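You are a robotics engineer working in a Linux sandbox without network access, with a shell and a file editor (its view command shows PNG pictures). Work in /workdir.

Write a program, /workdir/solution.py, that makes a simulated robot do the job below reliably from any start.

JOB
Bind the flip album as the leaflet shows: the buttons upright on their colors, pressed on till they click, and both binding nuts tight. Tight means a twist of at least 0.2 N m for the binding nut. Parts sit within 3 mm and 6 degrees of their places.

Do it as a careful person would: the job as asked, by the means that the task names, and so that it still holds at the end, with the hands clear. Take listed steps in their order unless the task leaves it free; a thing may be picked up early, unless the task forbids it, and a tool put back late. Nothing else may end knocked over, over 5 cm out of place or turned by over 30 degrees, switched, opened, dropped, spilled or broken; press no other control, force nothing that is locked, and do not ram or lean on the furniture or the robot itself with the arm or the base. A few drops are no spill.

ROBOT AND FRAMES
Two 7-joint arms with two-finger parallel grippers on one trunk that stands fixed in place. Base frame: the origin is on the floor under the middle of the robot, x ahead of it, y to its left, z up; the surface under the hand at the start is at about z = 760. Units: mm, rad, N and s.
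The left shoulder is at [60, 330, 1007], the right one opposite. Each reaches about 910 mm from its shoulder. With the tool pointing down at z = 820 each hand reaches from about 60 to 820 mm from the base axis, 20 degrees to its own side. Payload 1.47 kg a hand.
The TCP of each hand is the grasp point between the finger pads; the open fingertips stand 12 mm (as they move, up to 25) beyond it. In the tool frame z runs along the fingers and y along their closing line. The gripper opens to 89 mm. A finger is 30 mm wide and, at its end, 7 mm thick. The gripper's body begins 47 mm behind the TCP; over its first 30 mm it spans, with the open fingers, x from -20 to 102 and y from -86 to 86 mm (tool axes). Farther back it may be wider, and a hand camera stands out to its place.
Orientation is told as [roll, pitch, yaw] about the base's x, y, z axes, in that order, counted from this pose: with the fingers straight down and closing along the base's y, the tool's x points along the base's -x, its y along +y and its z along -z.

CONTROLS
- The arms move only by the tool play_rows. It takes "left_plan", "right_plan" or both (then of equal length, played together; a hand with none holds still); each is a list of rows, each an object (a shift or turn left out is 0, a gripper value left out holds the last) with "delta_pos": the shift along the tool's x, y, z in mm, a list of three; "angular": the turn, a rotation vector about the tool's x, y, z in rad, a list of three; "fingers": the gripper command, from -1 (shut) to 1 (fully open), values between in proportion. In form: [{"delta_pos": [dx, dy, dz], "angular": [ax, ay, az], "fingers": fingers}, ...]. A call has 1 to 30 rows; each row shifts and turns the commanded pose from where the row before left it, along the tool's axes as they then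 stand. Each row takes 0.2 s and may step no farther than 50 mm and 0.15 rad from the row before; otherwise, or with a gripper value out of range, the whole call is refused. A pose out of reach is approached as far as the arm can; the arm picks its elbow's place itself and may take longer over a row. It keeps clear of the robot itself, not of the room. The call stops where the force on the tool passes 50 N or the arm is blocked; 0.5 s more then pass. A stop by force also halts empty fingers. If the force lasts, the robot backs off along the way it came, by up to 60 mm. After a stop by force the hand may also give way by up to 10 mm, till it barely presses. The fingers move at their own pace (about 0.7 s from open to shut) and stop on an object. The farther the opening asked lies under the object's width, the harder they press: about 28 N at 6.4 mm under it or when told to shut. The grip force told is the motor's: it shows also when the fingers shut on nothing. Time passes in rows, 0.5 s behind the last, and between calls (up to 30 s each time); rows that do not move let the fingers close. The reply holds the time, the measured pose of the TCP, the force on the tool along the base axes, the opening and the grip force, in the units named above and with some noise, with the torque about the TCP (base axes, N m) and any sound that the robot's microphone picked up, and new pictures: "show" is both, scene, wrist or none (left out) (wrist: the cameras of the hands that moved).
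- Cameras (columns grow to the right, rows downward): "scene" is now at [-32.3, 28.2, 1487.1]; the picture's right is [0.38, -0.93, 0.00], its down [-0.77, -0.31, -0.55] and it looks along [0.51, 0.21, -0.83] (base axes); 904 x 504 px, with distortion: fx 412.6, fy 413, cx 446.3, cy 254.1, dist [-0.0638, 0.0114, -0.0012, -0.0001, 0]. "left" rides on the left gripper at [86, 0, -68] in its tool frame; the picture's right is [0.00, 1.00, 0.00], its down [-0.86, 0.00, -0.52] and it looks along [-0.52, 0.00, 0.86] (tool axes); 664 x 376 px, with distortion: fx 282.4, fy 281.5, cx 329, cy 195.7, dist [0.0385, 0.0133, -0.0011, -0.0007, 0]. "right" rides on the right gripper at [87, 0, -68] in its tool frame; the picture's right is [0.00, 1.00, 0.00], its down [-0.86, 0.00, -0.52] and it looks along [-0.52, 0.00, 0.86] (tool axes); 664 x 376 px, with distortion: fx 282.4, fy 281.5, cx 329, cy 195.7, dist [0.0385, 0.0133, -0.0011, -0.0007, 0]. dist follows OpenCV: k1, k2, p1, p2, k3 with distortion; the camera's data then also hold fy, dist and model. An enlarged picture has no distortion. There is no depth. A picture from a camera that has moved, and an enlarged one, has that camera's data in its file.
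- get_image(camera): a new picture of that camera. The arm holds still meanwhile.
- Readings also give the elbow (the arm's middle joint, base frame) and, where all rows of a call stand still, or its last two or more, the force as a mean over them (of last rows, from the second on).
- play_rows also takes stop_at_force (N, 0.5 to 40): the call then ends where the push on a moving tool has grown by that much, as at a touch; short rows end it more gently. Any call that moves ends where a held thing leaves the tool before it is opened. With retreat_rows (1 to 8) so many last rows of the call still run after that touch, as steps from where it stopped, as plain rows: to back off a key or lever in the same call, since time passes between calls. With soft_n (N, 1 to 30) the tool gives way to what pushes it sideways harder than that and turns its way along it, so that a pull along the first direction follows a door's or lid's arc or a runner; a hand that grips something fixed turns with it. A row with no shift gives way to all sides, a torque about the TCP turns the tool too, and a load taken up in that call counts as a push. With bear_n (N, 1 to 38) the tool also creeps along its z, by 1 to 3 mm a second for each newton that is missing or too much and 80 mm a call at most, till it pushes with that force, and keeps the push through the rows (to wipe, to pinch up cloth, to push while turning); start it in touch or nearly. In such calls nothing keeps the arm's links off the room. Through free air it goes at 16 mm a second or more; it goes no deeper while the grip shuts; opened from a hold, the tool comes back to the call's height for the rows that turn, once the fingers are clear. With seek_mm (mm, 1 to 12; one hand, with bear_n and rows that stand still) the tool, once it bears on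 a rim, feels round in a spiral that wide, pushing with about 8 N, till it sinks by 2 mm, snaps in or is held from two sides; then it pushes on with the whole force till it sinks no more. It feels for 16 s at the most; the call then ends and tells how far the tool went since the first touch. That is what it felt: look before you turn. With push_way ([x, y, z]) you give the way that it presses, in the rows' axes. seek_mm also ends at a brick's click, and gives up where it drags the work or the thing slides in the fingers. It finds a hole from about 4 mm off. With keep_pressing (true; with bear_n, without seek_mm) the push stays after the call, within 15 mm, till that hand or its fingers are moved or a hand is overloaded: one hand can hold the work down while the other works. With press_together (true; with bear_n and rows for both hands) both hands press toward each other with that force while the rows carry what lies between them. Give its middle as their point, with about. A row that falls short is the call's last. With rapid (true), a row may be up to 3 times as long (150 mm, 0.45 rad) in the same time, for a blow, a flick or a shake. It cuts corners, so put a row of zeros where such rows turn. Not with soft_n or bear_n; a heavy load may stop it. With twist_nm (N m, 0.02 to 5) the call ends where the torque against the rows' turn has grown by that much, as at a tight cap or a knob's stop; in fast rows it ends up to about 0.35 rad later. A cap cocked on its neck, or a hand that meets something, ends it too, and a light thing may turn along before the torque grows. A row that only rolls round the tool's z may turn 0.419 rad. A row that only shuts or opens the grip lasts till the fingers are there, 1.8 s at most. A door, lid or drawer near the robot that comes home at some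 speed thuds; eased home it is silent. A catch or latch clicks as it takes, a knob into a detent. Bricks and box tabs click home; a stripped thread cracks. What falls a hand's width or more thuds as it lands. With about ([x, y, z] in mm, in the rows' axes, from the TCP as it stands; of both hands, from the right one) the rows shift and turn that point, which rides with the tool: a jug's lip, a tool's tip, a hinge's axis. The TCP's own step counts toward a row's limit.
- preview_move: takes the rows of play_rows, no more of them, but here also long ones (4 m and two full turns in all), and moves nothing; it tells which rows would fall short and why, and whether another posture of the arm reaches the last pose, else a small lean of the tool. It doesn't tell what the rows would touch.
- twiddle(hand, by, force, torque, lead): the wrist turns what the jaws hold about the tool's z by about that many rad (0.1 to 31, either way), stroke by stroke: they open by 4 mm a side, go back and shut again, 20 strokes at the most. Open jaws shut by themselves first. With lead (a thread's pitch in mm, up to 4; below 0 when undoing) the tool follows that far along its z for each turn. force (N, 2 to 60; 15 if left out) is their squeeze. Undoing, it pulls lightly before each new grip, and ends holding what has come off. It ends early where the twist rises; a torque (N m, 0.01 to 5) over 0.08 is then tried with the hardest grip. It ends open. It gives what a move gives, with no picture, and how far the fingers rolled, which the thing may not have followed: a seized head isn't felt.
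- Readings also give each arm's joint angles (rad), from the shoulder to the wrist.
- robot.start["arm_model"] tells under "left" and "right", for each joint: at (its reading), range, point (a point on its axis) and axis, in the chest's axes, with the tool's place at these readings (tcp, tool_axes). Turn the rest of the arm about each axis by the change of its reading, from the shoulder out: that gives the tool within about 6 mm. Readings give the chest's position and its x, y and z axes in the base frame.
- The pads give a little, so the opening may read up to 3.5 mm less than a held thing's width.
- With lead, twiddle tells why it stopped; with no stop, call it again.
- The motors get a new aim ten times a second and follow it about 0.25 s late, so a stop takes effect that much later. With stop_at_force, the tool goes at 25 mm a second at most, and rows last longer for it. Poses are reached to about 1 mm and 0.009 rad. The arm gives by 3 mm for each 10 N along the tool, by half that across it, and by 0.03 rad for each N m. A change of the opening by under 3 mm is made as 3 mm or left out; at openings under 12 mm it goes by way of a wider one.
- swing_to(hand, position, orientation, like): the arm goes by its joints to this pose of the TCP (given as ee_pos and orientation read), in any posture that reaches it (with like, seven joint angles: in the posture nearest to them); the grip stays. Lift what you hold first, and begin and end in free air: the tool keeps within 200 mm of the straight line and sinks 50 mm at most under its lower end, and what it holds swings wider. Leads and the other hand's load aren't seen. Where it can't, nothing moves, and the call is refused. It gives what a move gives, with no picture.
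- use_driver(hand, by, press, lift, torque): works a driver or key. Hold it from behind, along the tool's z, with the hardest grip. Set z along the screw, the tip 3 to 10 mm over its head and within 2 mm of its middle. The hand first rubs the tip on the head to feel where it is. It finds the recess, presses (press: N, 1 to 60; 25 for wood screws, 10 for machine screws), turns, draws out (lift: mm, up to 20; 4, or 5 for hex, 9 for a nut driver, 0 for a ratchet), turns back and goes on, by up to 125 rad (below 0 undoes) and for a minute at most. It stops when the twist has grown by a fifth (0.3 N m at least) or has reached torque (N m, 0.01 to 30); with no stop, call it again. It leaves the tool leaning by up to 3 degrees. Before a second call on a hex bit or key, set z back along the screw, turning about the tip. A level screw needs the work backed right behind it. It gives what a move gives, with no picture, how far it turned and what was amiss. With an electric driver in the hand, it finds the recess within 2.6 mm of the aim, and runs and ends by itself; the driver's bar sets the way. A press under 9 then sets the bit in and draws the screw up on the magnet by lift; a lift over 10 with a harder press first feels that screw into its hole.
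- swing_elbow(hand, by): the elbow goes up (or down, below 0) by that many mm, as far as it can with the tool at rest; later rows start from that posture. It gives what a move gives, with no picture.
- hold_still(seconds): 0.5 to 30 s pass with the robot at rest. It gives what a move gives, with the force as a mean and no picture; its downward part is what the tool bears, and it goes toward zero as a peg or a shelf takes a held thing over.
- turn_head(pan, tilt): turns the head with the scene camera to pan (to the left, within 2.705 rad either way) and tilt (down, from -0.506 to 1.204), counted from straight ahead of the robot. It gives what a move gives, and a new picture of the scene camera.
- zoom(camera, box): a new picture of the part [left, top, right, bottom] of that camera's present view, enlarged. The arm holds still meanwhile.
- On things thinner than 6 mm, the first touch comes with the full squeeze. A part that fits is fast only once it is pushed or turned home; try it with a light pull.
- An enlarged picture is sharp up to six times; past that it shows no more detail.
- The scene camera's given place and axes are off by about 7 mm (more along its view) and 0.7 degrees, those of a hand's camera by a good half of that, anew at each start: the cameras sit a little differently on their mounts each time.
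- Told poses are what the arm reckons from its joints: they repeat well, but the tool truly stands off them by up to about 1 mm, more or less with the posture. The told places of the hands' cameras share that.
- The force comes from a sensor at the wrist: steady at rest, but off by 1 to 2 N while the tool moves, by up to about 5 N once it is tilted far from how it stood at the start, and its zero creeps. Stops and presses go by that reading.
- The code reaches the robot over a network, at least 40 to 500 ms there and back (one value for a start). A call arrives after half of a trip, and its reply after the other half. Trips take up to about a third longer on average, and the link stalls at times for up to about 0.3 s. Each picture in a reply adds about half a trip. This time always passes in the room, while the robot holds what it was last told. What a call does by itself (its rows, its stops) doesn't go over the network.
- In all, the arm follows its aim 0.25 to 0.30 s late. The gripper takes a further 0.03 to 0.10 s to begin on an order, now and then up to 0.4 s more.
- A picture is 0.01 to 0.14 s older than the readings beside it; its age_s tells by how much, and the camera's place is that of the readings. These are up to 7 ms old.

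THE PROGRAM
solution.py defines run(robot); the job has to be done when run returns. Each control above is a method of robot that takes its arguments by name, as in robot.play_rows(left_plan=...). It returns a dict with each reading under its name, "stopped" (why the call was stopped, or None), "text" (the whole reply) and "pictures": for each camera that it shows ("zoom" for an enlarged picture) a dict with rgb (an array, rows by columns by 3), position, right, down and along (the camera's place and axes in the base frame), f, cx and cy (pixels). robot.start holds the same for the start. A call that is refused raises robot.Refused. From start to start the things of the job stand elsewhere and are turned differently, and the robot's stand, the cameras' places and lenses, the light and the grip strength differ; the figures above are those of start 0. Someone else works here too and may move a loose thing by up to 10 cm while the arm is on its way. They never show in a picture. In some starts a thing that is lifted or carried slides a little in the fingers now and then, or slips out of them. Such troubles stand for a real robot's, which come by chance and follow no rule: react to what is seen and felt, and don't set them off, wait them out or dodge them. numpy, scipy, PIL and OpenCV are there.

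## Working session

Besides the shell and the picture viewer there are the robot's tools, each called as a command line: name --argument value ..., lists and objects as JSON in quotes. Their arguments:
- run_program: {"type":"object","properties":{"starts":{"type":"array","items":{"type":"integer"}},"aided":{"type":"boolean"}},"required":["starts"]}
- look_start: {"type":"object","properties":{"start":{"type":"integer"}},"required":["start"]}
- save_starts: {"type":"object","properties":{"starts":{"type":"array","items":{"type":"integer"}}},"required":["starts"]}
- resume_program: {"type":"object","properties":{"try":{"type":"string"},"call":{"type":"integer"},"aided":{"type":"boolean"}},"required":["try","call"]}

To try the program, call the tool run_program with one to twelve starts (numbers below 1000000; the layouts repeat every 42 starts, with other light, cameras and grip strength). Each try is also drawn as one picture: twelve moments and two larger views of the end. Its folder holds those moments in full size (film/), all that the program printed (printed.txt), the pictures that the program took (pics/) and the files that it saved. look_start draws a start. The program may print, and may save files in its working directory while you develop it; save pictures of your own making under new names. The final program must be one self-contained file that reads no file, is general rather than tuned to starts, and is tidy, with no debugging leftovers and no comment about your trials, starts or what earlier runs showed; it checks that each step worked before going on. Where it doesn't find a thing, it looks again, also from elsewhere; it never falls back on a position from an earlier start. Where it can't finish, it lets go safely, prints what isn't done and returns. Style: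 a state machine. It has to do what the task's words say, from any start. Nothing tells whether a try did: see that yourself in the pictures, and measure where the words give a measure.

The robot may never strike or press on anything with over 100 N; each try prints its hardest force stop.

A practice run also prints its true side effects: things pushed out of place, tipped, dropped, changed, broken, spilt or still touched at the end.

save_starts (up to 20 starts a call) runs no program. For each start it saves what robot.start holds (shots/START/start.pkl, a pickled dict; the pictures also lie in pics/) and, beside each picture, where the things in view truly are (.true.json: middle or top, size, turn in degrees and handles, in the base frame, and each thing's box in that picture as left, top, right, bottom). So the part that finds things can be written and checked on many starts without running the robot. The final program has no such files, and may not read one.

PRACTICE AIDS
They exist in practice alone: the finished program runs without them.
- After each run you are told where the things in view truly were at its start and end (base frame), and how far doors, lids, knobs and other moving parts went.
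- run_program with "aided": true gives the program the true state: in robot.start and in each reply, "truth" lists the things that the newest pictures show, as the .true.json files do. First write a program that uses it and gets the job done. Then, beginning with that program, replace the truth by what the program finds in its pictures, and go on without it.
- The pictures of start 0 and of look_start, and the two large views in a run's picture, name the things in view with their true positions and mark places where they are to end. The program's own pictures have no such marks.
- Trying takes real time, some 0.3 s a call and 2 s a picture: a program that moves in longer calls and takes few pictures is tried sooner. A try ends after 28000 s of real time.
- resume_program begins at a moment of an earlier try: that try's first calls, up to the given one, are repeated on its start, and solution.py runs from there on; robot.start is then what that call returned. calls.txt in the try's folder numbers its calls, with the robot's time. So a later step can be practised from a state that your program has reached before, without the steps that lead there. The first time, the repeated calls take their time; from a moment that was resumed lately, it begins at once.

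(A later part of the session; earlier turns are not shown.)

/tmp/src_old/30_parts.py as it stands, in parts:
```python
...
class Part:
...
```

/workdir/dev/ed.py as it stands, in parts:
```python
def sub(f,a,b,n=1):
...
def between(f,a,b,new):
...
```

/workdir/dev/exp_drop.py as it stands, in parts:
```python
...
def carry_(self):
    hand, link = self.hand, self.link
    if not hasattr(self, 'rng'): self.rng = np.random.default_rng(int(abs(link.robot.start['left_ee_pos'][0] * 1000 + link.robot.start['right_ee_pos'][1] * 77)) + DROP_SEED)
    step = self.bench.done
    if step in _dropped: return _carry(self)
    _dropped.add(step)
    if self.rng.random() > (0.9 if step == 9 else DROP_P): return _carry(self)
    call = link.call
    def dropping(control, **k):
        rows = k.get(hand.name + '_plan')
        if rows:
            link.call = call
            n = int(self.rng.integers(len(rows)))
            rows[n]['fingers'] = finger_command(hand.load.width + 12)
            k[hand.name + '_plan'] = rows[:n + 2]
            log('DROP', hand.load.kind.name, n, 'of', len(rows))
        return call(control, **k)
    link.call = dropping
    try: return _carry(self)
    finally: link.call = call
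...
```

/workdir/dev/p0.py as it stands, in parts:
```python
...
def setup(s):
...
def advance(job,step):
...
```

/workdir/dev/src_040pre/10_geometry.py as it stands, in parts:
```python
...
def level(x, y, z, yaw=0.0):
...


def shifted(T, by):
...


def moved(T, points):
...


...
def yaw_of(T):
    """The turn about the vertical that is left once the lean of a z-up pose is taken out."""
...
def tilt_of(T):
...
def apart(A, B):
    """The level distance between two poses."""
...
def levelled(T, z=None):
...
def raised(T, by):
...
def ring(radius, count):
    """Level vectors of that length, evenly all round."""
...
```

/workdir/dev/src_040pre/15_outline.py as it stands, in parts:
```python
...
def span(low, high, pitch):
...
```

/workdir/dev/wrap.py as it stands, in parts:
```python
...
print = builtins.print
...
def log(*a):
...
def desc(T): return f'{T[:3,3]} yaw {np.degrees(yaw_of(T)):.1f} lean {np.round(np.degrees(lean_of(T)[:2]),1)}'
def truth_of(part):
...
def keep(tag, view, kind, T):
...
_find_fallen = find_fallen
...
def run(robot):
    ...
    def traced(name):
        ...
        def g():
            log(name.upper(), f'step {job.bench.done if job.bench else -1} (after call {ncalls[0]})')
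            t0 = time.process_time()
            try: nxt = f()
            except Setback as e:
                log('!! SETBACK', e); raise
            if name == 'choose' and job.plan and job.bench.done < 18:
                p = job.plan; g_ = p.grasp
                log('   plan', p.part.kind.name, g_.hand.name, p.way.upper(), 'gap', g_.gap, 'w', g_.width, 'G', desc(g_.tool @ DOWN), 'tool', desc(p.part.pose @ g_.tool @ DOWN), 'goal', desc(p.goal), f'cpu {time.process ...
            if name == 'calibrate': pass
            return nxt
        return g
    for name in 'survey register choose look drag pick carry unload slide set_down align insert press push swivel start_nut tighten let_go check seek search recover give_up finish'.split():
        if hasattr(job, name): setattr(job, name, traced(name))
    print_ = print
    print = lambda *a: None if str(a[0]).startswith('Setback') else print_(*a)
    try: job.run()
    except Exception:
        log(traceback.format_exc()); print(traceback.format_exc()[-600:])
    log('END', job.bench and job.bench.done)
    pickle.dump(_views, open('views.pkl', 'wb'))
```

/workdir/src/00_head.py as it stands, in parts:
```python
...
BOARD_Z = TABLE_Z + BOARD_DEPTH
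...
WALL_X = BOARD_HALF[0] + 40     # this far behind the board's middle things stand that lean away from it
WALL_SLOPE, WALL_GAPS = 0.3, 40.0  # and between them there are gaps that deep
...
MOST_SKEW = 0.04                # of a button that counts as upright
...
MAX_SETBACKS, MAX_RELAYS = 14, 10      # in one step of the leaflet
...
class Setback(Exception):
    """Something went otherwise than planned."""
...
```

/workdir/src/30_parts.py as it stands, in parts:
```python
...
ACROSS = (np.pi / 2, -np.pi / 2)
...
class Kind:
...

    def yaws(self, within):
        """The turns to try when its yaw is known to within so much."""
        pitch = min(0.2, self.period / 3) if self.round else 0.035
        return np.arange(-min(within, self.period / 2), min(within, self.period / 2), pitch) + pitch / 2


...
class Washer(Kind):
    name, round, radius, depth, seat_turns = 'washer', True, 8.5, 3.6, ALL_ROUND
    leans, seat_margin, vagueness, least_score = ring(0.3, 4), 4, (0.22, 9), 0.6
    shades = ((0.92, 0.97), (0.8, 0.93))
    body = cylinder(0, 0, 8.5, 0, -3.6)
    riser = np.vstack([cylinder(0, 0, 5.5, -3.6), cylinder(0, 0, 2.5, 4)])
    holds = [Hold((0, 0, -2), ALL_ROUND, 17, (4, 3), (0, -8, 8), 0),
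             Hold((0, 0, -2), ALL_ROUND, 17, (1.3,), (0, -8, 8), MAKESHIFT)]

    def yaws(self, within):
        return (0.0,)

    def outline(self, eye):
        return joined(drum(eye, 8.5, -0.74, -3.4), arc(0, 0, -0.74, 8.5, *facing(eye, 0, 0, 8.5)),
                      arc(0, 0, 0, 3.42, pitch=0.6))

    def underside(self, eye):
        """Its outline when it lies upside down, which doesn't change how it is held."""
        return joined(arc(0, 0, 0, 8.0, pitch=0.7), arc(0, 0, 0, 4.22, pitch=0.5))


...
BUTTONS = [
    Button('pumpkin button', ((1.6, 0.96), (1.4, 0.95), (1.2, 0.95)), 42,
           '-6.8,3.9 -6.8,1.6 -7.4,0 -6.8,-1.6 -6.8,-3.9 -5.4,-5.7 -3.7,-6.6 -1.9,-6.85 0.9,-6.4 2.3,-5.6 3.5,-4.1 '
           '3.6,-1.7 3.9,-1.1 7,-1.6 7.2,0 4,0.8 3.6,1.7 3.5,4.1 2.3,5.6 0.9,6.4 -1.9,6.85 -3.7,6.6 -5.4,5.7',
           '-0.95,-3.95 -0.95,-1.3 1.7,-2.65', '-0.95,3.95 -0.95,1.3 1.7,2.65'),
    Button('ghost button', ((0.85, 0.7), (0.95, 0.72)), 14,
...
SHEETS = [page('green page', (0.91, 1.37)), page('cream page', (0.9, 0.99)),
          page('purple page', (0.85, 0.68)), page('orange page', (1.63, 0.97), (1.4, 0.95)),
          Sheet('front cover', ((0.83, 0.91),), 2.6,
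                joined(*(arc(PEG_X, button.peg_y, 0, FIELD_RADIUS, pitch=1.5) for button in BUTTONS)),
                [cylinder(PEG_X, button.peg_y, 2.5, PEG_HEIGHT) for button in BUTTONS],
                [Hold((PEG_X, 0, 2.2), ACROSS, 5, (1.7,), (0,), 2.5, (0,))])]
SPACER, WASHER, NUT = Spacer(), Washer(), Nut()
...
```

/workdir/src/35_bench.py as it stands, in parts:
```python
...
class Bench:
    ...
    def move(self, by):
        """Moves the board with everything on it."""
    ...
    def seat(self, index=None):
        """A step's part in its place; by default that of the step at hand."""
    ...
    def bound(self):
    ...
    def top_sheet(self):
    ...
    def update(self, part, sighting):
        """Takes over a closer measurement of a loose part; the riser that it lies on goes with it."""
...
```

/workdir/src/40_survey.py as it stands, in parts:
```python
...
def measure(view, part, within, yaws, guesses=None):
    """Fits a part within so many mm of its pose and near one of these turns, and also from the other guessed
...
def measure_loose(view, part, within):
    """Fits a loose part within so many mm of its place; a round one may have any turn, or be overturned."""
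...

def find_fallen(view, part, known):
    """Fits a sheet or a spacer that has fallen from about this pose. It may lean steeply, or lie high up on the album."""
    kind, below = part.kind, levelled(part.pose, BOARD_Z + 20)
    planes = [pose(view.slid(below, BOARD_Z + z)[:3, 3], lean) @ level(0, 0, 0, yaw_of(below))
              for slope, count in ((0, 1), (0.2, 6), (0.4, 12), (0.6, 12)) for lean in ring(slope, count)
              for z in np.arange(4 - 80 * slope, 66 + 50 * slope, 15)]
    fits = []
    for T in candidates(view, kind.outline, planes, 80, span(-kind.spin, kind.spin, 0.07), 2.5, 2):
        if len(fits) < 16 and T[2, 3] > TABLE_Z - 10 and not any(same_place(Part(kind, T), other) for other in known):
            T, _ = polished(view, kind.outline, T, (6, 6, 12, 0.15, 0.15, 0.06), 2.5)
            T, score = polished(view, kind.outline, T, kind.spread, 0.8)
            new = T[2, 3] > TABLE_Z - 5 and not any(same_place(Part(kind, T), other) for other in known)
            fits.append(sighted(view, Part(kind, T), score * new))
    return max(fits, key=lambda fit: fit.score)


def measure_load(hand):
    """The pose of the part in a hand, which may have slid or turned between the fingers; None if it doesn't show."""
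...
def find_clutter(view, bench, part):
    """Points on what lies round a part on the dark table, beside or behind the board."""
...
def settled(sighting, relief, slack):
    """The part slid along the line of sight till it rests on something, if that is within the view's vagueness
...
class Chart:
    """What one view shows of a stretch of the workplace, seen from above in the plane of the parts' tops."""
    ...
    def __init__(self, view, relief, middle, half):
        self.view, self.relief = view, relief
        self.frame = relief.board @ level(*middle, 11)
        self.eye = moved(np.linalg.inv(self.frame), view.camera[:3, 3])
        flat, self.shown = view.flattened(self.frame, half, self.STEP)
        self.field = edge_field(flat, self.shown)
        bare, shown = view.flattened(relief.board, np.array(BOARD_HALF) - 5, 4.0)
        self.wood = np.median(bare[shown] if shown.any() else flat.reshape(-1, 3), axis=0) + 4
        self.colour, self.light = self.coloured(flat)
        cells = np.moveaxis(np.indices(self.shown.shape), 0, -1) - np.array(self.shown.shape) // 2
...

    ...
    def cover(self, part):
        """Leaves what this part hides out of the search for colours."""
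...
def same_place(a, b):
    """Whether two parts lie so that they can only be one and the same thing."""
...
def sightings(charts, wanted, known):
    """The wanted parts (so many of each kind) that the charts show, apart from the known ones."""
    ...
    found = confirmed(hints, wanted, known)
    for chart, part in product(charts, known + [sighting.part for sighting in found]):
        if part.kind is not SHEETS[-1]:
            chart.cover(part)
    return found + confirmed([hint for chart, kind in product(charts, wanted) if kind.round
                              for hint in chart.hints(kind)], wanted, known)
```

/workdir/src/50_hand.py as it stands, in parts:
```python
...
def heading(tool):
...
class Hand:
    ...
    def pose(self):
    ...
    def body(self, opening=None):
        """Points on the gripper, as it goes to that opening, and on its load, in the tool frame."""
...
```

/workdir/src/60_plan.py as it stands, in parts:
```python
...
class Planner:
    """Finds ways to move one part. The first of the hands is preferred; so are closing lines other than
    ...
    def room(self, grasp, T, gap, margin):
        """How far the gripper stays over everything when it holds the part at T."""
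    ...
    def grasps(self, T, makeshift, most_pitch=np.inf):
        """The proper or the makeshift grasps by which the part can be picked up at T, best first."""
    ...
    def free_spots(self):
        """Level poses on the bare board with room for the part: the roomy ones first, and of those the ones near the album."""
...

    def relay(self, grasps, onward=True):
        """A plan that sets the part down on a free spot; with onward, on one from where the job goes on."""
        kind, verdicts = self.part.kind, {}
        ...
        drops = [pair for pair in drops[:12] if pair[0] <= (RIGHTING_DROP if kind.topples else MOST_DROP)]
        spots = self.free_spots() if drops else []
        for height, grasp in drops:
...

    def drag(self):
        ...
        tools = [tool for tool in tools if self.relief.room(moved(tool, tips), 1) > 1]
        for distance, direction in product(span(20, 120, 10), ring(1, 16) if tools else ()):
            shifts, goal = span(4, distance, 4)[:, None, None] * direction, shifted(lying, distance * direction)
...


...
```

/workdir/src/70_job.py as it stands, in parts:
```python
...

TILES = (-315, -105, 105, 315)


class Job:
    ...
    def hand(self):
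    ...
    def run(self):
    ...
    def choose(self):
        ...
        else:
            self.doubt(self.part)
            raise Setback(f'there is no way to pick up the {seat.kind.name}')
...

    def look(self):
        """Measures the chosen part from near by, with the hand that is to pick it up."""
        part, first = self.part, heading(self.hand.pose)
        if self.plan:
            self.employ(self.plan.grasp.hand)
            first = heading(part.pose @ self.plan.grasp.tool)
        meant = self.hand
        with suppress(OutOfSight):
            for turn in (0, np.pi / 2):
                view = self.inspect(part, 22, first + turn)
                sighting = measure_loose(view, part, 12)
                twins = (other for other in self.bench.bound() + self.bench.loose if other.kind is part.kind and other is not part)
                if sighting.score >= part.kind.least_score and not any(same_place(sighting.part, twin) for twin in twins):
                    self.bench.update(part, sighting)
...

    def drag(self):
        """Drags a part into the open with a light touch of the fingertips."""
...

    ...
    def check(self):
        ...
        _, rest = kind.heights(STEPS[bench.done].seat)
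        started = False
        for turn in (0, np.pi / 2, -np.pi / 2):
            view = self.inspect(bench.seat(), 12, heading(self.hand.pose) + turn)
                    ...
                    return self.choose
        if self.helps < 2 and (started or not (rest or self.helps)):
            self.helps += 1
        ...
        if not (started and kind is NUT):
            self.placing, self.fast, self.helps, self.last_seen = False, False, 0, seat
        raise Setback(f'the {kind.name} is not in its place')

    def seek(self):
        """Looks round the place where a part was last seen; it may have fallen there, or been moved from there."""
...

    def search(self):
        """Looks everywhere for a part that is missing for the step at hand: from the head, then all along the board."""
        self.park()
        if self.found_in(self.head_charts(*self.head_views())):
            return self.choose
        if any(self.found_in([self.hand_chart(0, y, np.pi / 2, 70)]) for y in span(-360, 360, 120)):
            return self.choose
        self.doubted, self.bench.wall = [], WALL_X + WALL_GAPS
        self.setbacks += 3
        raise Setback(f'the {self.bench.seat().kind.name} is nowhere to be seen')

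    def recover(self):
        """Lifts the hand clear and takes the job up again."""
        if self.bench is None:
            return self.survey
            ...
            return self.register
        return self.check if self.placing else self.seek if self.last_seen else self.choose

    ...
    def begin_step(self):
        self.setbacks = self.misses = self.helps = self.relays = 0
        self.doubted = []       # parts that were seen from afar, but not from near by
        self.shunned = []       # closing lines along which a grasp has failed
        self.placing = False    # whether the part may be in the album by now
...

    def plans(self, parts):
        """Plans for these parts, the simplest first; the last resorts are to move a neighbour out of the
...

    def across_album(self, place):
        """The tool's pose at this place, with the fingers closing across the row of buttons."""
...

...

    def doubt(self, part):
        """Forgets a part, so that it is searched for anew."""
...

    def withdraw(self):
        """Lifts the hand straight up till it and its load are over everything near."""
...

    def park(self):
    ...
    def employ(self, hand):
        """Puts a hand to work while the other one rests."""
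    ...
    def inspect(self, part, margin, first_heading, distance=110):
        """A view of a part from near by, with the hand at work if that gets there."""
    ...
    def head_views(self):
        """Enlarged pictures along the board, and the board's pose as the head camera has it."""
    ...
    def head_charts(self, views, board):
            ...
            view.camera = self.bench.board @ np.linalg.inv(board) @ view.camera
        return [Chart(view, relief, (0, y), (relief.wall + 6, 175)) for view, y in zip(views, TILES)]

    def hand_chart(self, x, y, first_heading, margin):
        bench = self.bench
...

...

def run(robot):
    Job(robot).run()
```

```bash
cd /workdir; PYTHONPATH=dev python - <<'E'
from ed import *
sub('30_parts.py',"(0.22, 9), 0.6","(0.15, 5), 0.6")
between('70_job.py',"    def look(self):","    def drag(self):",'''    def look(self):
        """Measures the chosen part from near by, with the hand that is to pick it up."""
        part, first = self.part, heading(self.hand.pose)
        if self.plan:
            self.employ(self.plan.grasp.hand)
            first = heading(part.pose @ self.plan.grasp.tool)
        part.seen_by.append(self.hand)
        if not self.examine(part, first):
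            self.forget(part)
            raise Setback(f'the {part.kind.name} is not where it was seen')
        return self.choose

''')
between('70_job.py',"    def seek(self):","    def recover(self):",'''    def search(self):
        """Looks for a part that is missing for the step at hand, till a find stands a close look."""
        bench, false = self.bench, []
        for sighting in self.finds(false):
            part = settled(sighting, bench.relief(), 4)
            if self.examine(part, heading(self.hand.pose)):
                bench.loose.append(part)
                return self.choose
            false.append(part)
        bench.wall = WALL_X + WALL_GAPS
        self.setbacks += 3
        raise Setback(f'the {bench.seat().kind.name} is nowhere to be seen')

''')
sub('70_job.py',"self.seek if self.last_seen","self.search if self.last_seen")
sub('70_job.py',"        self.doubted = []       # parts that were seen from afar, but not from near by\n","")
sub('70_job.py',"self.doubt(self.part)","self.forget(self.part)")
between('70_job.py',"    def doubt(self","    def withdraw(self",'''    def examine(self, part, first_heading):
        """Measures a loose part from near by. Returns whether it is there, and not one that is known already."""
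        bench = self.bench
        twins = [other for other in bench.bound() + bench.loose if other.kind is part.kind and other is not part]
        with suppress(OutOfSight):
            for turn in (0, np.pi / 2):
                view = self.inspect(part, 22, first_heading + turn)
                sighting = measure_loose(view, part, 12)
                if sighting.score >= part.kind.least_score and not any(same_place(sighting.part, twin) for twin in twins):
                    bench.update(part, sighting)
                    bench.clutter.append(find_clutter(view, bench, part))
                    part.seen_by.append(self.hand)
                    return True
        return False

    def forget(self, part):
        """Has a part searched for anew."""
        self.last_seen = part
        self.bench.loose.remove(part)

''')
between('70_job.py',"    def hand_chart(self","\n\ndef run(robot)",'''    def hand_charts(self, x, y, first_heading):
        """Charts of the ground round this place of the board, and of the album's top."""
        bench = self.bench
        margin, top = 70 if bench.seat().kind.round else 110, bench.top_sheet().pose[2, 3] - BOARD_Z
        view = self.inspect(Part(WASHER, bench.board @ level(x, y, 70)), margin, first_heading + np.pi * self.setbacks, 120)
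        relief = bench.relief(without=bench.loose)
        return [Chart(view, relief, (x, y, CHART_HEIGHT), (170, 170)), Chart(view, relief, (0, 0, top + 6), (50, 80))]

    def finds(self, false):
        """Sightings of what may be the missing part, other than the false ones: round the place where it was
        last seen, from the head, and all along the board."""
        bench, lost, self.last_seen = self.bench, self.last_seen, None
        wanted = Counter({bench.seat().kind: 2})

        def known():
            return bench.bound() + bench.loose + false

        for turn in ACROSS if lost else ():
            x, y, _ = moved(np.linalg.inv(bench.board), lost.middle)
            charts = self.hand_charts(np.clip(x, -60, 60), np.clip(y, -400, 400), turn)
            yield from sightings(charts, wanted, known())
            yield from () if lost.kind.round else find_fallen(charts[0].view, lost, known())
        self.park()
        yield from sightings(self.head_charts(*self.head_views()), wanted, known())
        for y in span(-360, 360, 120):
            yield from sightings(self.hand_charts(0, y, np.pi / 2), wanted, known())
''')
sub('70_job.py',"Chart(view, relief, (0, y), (relief.wall + 6, 175))","Chart(view, relief, (0, y, CHART_HEIGHT), (relief.wall + 6, 175))")
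sub('70_job.py',"TILES = (-315, -105, 105, 315)\n","TILES = (-315, -105, 105, 315)  # the places along the board of which the head takes enlarged pictures\nCHART_HEIGHT = 11.0             # of the loose parts' tops over the board\n")
sub('40_survey.py',"relief.board @ level(*middle, 11)","relief.board @ level(*middle)")
sub('40_survey.py',"""    for chart, part in product(charts, known + [sighting.part for sighting in found]):
        if part.kind is not SHEETS[-1]:
            chart.cover(part)
""","""    parts = known + [sighting.part for sighting in found]
    covers = [part.pose for part in parts if part.kind is SHEETS[-1]]  # a part that lies on one is to be found
    for chart, part in product(charts, parts):
        if not any(apart(part.pose, cover) < 25 and part.pose[2, 3] <= cover[2, 3] for cover in covers):
            chart.cover(part)
""")
sub('40_survey.py','''    """Fits a sheet or a spacer that has fallen from about this pose. It may lean steeply, or lie high up on the album."""''','''    """The likeliest fit, if any, of a sheet or a spacer that has fallen from about this pose. It may lean steeply,
    or lie high up on the album."""''')
sub('40_survey.py',"    return max(fits, key=lambda fit: fit.score)\n\n\ndef measure_load","    return sorted((fit for fit in fits if fit.score >= kind.least_score - 0.08), key=lambda fit: -fit.score)[:1]\n\n\ndef measure_load")
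between('/workdir/dev/wrap.py',"def find_fallen(","def run(robot):",'''def find_fallen(view, part, known):
    out = _find_fallen(view, part, known)
    for s in out: log(f'   fallen#{len(_views)}', part.kind.name, f'{s.score:.2f}', 'shift', s.part.middle - part.middle, desc(s.part.pose), truth_of(s.part))
    keep('fallen', view, part.kind.name, (part.pose, out[0].part.pose if out else part.pose))
    return out
''')
sub('/workdir/dev/wrap.py',"                log('!! SETBACK', e); raise","""                log('!! SETBACK', e)
                if 'no way' in str(e):
                    b = job.bench; P = lambda ps: [(p.kind.name, p.pose) for p in ps]
                    pickle.dump(dict(board=b.board, album=b.album, done=b.done, wall=b.wall, loose=P(b.loose), risers=P(b.risers), part=P([job.last_seen]), now={k: v for k, v in job.link.now.items() if k != 'pictures'}), open(f"noway{int(job.link.now['t'])}.pkl", 'wb'))
                raise""")
sub('/workdir/dev/wrap.py',"check seek search","check search")
E
grep -n "seen_by" src/*.py
```

```text
src/35_bench.py:6:        self.seen_by = []       # the hands that have just measured it from near by,
src/70_job.py:66:        if self.hand.wound and not any(part.seen_by for part in bench.loose):
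src/70_job.py:73:        parts.sort(key=lambda part: (not part.seen_by, apart(part.pose, seat.pose)))
src/70_job.py:76:        if self.plan and self.plan.grasp.hand in self.part.seen_by:
src/70_job.py:78:        if self.plan or not self.part.seen_by:
src/70_job.py:81:            bench.wall, self.part.seen_by = WALL_X + WALL_GAPS, []
src/70_job.py:95:        part.seen_by.append(self.hand)
src/70_job.py:111:        part.pose, part.seen_by = goal, []
src/70_job.py:122:            other.seen_by = []
src/70_job.py:396:        if part.seen_by and not any(planners[0].grasps(part.pose, False)):
src/70_job.py:401:        if part.seen_by:
src/70_job.py:431:                    part.seen_by.append(self.hand)
```

```bash
cd /workdir; PYTHONPATH=dev python - <<'E'
from ed import *
sub('70_job.py',"""        part.seen_by.append(self.hand)
        if not self.examine(part, first):
            self.forget(part)
            raise Setback(f'the {part.kind.name} is not where it was seen')
""","""        meant = self.hand
        if not self.examine(part, first):
            self.forget(part)
            raise Setback(f'the {part.kind.name} is not where it was seen')
        part.seen_by.append(meant)
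""")
between('70_job.py',"        started = False\n","        if self.helps < 2 and",'''        score, miss = self.seating(rest)
        started = score >= kind.least_score - 0.15 and np.hypot(*miss[:2, 3]) < 4
        if started and kind.seated(miss) and (self.fast or not rest):
            self.skew = yaw_of(miss)
            if kind in BUTTONS and score >= kind.least_score and abs(self.skew) > MOST_SKEW:
                self.relays += 1
                return self.swivel if self.relays <= MAX_RELAYS else self.give_up
            bench.done, bench.clutter, bench.wall = bench.done + 1, [], WALL_X
            self.begin_step()
            return self.choose
''')
sub('70_job.py',"False, False, 0, seat\n","False, False, 0, bench.seat()\n")
sub('70_job.py',"    def forget(self, part):",'''    def seating(self, highest):
        """How clearly the step's part shows in its place or up to so far over it, and its pose counted from that
        place. Unless it clearly sits well, it is looked at from three sides."""
        fits = []
        for turn in (0, np.pi / 2, -np.pi / 2):
            view = self.inspect(self.bench.seat(), 12, heading(self.hand.pose) + turn)
            seat = self.bench.seat()
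            higher = [raised(seat.pose, height) for height in span(0, highest, 3.5)[1:]]
            score, seen, _ = measure(view, seat, 4, seat.kind.yaws(np.pi if seat.kind.round else 0.05), higher)
            fits.append((score, np.linalg.inv(seat.pose) @ seen.pose))
            if score >= seat.kind.least_score and seat.kind.seated(fits[-1][1]):
                return fits[-1]
        return max(fits, key=lambda fit: fit[0])

    def forget(self, part):''')
sub('30_parts.py',"    def yaws(self, within):\n        \"\"\"The turns",'''    def seated(self, miss):
        """Whether it counts as in its place when it shows at this pose, counted from there."""
        return np.hypot(*miss[:2, 3]) < 4 and abs(miss[2, 3]) < self.leeway and tilt_of(miss) < 0.1

    def yaws(self, within):\n        """The turns''')
E
cd dev; cat > t2.py <<'E'
from p0 import *
job=setup(3); b=job.bench
print(b.album[:3,3])
b.move(level(425.6,230.9,0)@np.linalg.inv(levelled(b.album,0)))
advance(job,4); b.loose.remove(next(p for p in b.loose if p.kind is SPACER))
part=Part(SPACER,level(469.6,212.3,772,-0.005)); b.loose.append(part); part.seen_by=list(job.hands)
for p in b.loose: print(p.kind.name,moved(np.linalg.inv(b.board),p.pose[:3,3]).round())
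pl=Planner(b,job.hands,[],part)
print(pl.drag())
for d in (60,80,100,120,140):
    for s in (1,-1):
        g=shifted(part.pose,(0,s*d,0)); print(s*d,pl.relief.room(moved(g,SPACER.body[::5])),pl.relief.room(part.body[::5]+span(4,d,4)[:,None,None]*np.array([0,s,0])).min(),any(pl.grasps(g,False)),any(pl.grasps(g,True)))
E
OMP_NUM_THREADS=1 python t2.py
```

```text
[425.  230.  780.8]
purple page [ -52. -165.   11.]
front cover [ 53. 166.  12.]
orange page [-52. 321.  11.]
spacer [  44. -320.   15.]
spacer [  -0. -320.   15.]
pumpkin button [  42. -137.   10.]
cat button [125.  21.   7.]
nut [123. 137.  14.]
washer [-80. -30.  13.]
nut [81. -0. 20.]
washer [-80.  30.  13.]
bat button [80. 41. 10.]
ghost button [ 118. -142.    9.]
spacer [ 44. -19.   6.]
None
60 0.0 0.0 False False
-60 -9.93804931640625 -9.93804931640625 True True
80 -11.5999755859375 -11.5999755859375 False False
-80 -9.93804931640625 -9.93804931640625 True True
100 -16.0 -16.0 False False
-100 -9.93804931640625 -9.93804931640625 True True
120 -16.0 -16.0 False True
-120 -9.93804931640625 -9.93804931640625 False True
140 -16.0 -16.0 False False
-140 -9.93804931640625 -9.93804931640625 True True
```

```bash
cd /workdir; PYTHONPATH=dev python - <<'E'
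from ed import *
between('70_job.py',"        if part.seen_by and not any(planners[0]","    def across_album(",'''        if part.seen_by:
            if not any(planners[0].grasps(part.pose, False)):
                yield from self.clearings(part, lambda planner: any(planner.grasps(part.pose, False)))
            yield planners[0].drag()
            yield from self.clearings(part, Planner.drag)

    def clearings(self, part, gets_on):
        """Plans that move a neighbour of a part away, if a planner gets on without it, or without all the nearest."""
        near = sorted(set(self.bench.loose) - {part}, key=lambda other: apart(part.pose, other.pose))[:3]
        for group in (*([other] for other in near), near):
            for other in group if gets_on(Planner(self.bench, self.hands, [], part, group)) else ():
                planner = Planner(self.bench, self.hands, self.shunned, other)
                yield planner.relay(planner.grasps(other.pose, False), onward=False)

''')
sub('60_plan.py',"product(span(20, 120, 10), ring(1, 16)","product(span(15, 125, 10), ring(1, 16)")
E
cd dev; cat >> t2.py <<'E'
t0=time.time(); p=next(filter(None,job.plans([part]))); print(p.part.kind.name,p.way,moved(np.linalg.inv(b.board),p.goal[:3,3]),time.time()-t0)
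E
OMP_NUM_THREADS=1 python t2.py | tail -1; cd ..; dev/lg.sh 040_start7 60 160 200 | grep -v ' c[0-9]* \|CHOOSE\|RECOVER' | head -40; dev/lg.sh 040_start50 615 705 200 | grep -v 'CHOOSE\|RECOVER' | tail -42
```

```text
nut relay [80.  0. 18.] 2.8298959732055664
 71.6 CARRY step 0 (c 35)
 71.6 DROP spacer 1 of 15
 72.9 !! SETBACK the spacer slipped out of the fingers
 73.8 SEEK step 0 (c 37)
 79.3 sightings#6 0 of 1 missing ['spacer']
 79.3 fallen#7 spacer 0.85 shift [73.88 -40.16 -6.62] [658.13 -332.63 798.9] yaw 1.1 lean [8. -17.8] | err [-3.96 7.78 18.07] true yaw -90.0 tilt 0
 79.3 plan spacer right BIND gap 12 w 14 G [0. 0. 19.32] yaw 90.0 lean [0. 0.] tool [653.42 -337.16 813.12] yaw 91.1 lean [8. -17.8] goal [594.3 -20.49 786.8] yaw -0.1 lean [0. 0.] cpu 0.0
 79.3 LOOK step 0 (c 39)
 107.5 measure#8 spacer 0.89 shift [4.97 -7.17 -11.62] tilt 1 [665.19 -341.22 783.45] yaw -0.2 lean [-1.1 0.1] | err [2.19 -1.28 2.45] true yaw -90.0 tilt 0
 111.4 measure#9 spacer 0.82 shift [4.57 -6.99 -12.78] tilt 1 [664.85 -341.11 782.29] yaw -0.0 lean [-0.1 1.2] | err [1.78 -1.11 1.29] true yaw -90.0 tilt 0
 111.4 !! SETBACK the spacer is not where it was seen
 111.4 SEEK step 0 (c 43)
 115.5 sightings#10 1 of 1 missing []
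 115.5 spacer 0.84 [4.06 -321.03 16.93] yaw 0.2 lean [-1.5 -0.3] tilt 2
 115.5 plan spacer right BIND gap 12 w 14 G [0. 0. 19.32] yaw 90.0 lean [0. 0.] tool [577.47 -340.99 800.25] yaw 90.2 lean [0. 0.] goal [594.3 -20.49 786.8] yaw -0.1 lean [0. 0.] cpu 0.0
 115.5 LOOK step 0 (c 45)
 119.0 measure#11 spacer 0.88 shift [-0.54 0.17 1.06] tilt 0 [576.94 -340.8 781.98] yaw -0.1 lean [-0.2 0.1] | err [1.93 -0.82 0.98] true yaw -90.0 tilt 0
 119.0 plan spacer right BIND gap 12 w 14 G [0. 0. 19.32] yaw 90.0 lean [0. 0.] tool [576.96 -340.43 800.31] yaw 89.9 lean [0. 0.] goal [594.3 -20.49 786.8] yaw -0.1 lean [0. 0.] cpu 0.0
 119.0 PICK step 0 (c 47)
 131.3 CARRY step 0 (c 53)
 135.3 ALIGN step 0 (c 54)
 135.3 measure#12 spacer 0.85 shift [-0.04 0.36 -0.21] turn [0.23 -0.14 0.2] [633.66 3.03 850.37] yaw 0.1 lean [0.2 -0.4] | err [1.68 1.04 1.37] true yaw -90.0 tilt 0
 135.3 mark#13 0.76 shift [2.64 0.83 0.]
 135.3 mark#14 0.76 shift [1.91 2.5 0.]
 135.3 album shift [2.92 0.09 2.26] [577.22 -20.37 783.06] yaw 0.4 lean [0. 0.]
 135.3 INSERT step 0 (c 59)
 157.6 !! SETBACK the spacer did not go on
 158.9 CARRY step 0 (c 76)
 648.6 measure#65 front cover 0.59 shift [-0.97 2.65 0.59] turn [0.43 -4.74 0.14] [404.73 272.26 846.47] yaw 0.6 lean [0.6 -4.6] | err [-1.34 2.25 -2.63] true yaw -89.0 tilt 6
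 648.6 mark#66 0.87 shift [-0.94 0.12 -0.]
 648.6 mark#67 0.86 shift [-1.1 -0.77 -0.]
 648.6 album shift [-0.09 0.45 -1.09] [474.38 229.98 779.16] yaw 0.3 lean [0. 0.]
 648.6 INSERT step 9 (c 317)
 655.6 c318 l 7 [476.5 196.8 860.8] [0.07 0.02 1.57] F [0.5 0.3 0.2] w 58.1 22.3 
 657.5 c319 l 5 3.0 [476. 197. 857.4] [0.08 0.02 1.57] F [0.4 0.2 0.2] w 58.1 22.2 
 659.5 c320 l 5 3.0 [476.4 196.9 854.2] [0.08 0.02 1.57] F [0.6 0.7 0.4] w 58.1 22.0 
 662.0 c321 l 8 3.0 [476.8 196.7 847.8] [0.08 0.02 1.57] F [0.1 0. 2.2] w 58.1 21.5 
 662.0 SLIDE step 9 (c 321)
 663.6 c322 l 8 4.0 [476.8 196.7 847.3] [0.08 0.02 1.57] F [0.1 0.2 1.3] w 58.1 21.4 TOUCH r4
 665.6 c323 l 9 6 [477.4 196.3 847.2] [0.07 0.02 1.57] F [0.6 0.5 0.8] w 58.1 21.5 TOUCH r5
 667.4 c324 l 9 6 [477.2 196.9 847.3] [0.08 0.02 1.57] F [0.4 0.7 1.3] w 58.1 22.1 TOUCH r4
 669.4 c325 l 9 6 [477.3 196.2 847.4] [0.07 0.02 1.57] F [0.7 0.2 0.9] w 58.1 21.3 TOUCH r5
 671.5 c326 l 9 8.0 [477.3 196.4 846.4] [0.08 0.02 1.57] F [0.5 0.3 0.4] w 57.8 21.3 TOUCH r6
 671.5 LET_GO step 9 (c 326)
 672.8 c327 l 1 [477.3 196.3 846.8] [0.08 0.02 1.56] F [0.4 0.2 0.3] w 62.3 0.0 
 674.2 c328 l 2 [476.5 196.3 859.6] [0.08 0.02 1.57] F [0.3 0.2 0.3] w 62.3 0.0 
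 674.2 CHECK step 9 (c 328)
 676.3 c329 l 5 [474.4 250.6 933.2] [0. 0. 1.56] F [0.3 0.2 0.1] w 70.3 0.0 
 676.3 measure#68 front cover 0.54 shift [1.57 -4.91 2.65] turn [3.41 -11.28 -0.9] [475.95 225.07 821.61] yaw -0.6 lean [3.4 -11.3] | err [-1.23 1.02 -9.51] true yaw -90.0 tilt 20
 680.7 c331 l 13 [454.1 229.8 933.4] [0. -0. 3.14] F [0.3 0.4 0.2] w 70.3 0.2 q [-0.1 -0.2 0.3 2.3 0.1 1. 0.2] 
 680.7 measure#69 front cover 0.29 shift [2.63 -4.02 0.1] turn [-1.42 -0.58 0.82] [477.01 225.96 819.07] yaw 1.1 lean [-1.4 -0.6] | err [-0. 1.98 -12.03] true yaw -90.0 tilt 20
 685.0 c333 l 13 [475.1 249.7 933.9] [0. 0. 1.56] F [0.4 0.6 0.4] w 70.3 0.1 q [0. -0.1 0.2 2.3 0. 1. -1.4] 
 685.0 measure#70 front cover 0.53 shift [1.78 -5.5 2.44] turn [3.52 -10.72 -1.06] [476.15 224.48 821.4] yaw -0.8 lean [3.5 -10.7] | err [-1.01 0.43 -9.71] true yaw -90.0 tilt 20
 685.0 PUSH step 9 (c 334)
 687.9 c335 l 4 [494.3 229.8 869.4] [0. -0. 1.57] F [0.3 0.3 0.5] w 9.1 0.1 
 690.0 c336 l 8 8.0 [495. 230.2 861.5] [-0.01 0. 1.57] F [0.3 -0.1 1.2] w 9.1 0.1 TOUCH r6
 690.0 CHECK step 9 (c 336)
 692.1 c337 l 5 [473.5 249.4 933.5] [0.01 -0. 1.58] F [0.3 0.3 0.3] w 70.3 0.0 
 692.1 measure#71 front cover 0.56 shift [1.52 -4.87 3.23] turn [3.23 -11.75 -0.65] [475.89 225.11 822.2] yaw -0.3 lean [3.2 -11.7] | err [-1.29 1.06 -8.92] true yaw -89.0 tilt 20
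 696.5 c339 l 13 [454.6 229.6 933.4] [0. -0.01 -3.13] F [0.4 0.3 0.1] w 70.3 0.1 q [-0. -0.2 0.3 2.3 0.1 1. 0.2] 
 696.5 measure#72 front cover 0.35 shift [2.03 -4.18 -1.46] turn [1.38 -0.52 -0.51] [476.41 225.8 817.5] yaw -0.2 lean [1.4 -0.5] | err [-0.6 1.78 -13.6] true yaw -89.0 tilt 20
 700.8 c341 l 13 [475. 249.8 932.7] [0.01 -0. 1.58] F [0.4 0.1 -0.1] w 70.3 0.0 q [0.1 -0.1 0.1 2.3 0. 1. -1.4] 
 700.8 measure#73 front cover 0.67 shift [1.54 -5.5 6.2] turn [0.87 -14.61 -0.18] [475.92 224.49 825.17] yaw 0.1 lean [0.9 -14.6] | err [-1.31 0.47 -5.96] true yaw -89.0 tilt 20
 700.8 !! SETBACK the front cover is not in its place
 700.8 SEEK step 9 (c 342)
 702.9 c343 l 2 [473.6 250.3 956.1] [0. 0. 1.58] F [0.5 0.3 0.2] w 70.3 0.1 
 702.9 sightings#74 0 of 1 missing ['front cover']
 702.9 fallen#75 front cover 0.88 shift [1.45 -5.77 8.59] [475.36 224.18 827.46] yaw 0.2 lean [1.7 -21.1] | err [-1.97 0.15 -3.7] true yaw -89.0 tilt 20
 702.9 plan front cover left BIND gap 6 w 58 G [0. 0. 16.59] yaw 90.0 lean [0. 0.] tool [469.41 223.1 844.94] yaw 90.2 lean [1.7 -21.1] goal [474.38 229.98 818.96] yaw 0.3 lean [0. 0.] cpu 0.0
 702.9 LOOK step 9 (c 344)
```

```bash
cd /workdir; PYTHONPATH=dev python - <<'E'
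from ed import *
sub('60_plan.py','''    def relay(self, grasps, onward=True):
        """A plan that sets the part down on a free spot; with onward, on one from where the job goes on."""''','''    def relay(self, grasps, onward=True, far_from=()):
        """A plan that sets the part down on a free spot far from these parts; with onward, on one from where
        the job goes on."""''')
sub('60_plan.py',"spots = self.free_spots() if drops else []","spots = [T for T in (self.free_spots() if drops else ()) if all(apart(T, part.pose) > 150 for part in far_from)]")
sub('70_job.py',"yield planner.relay(planner.grasps(other.pose, False), onward=False)","yield planner.relay(planner.grasps(other.pose, False), onward=False, far_from=[part])")
E
cd dev; OMP_NUM_THREADS=1 python t2.py | tail -1; cd ..; sed -i 's/^DROP_P, DROP_SEED = .*/DROP_P, DROP_SEED = 0.45, 1/; s/(0.9 if step == 9 else DROP_P)/(0.7 if step > 9 else DROP_P)/' dev/exp_drop.py; ./build.sh; cat dev/exp_drop.py >> solution.py; python -m pyflakes solution.py 2>&1 | head
```

```text
nut relay [-60.  90.  18.] 2.989032030105591
python3.13: No module named pyflakes
```

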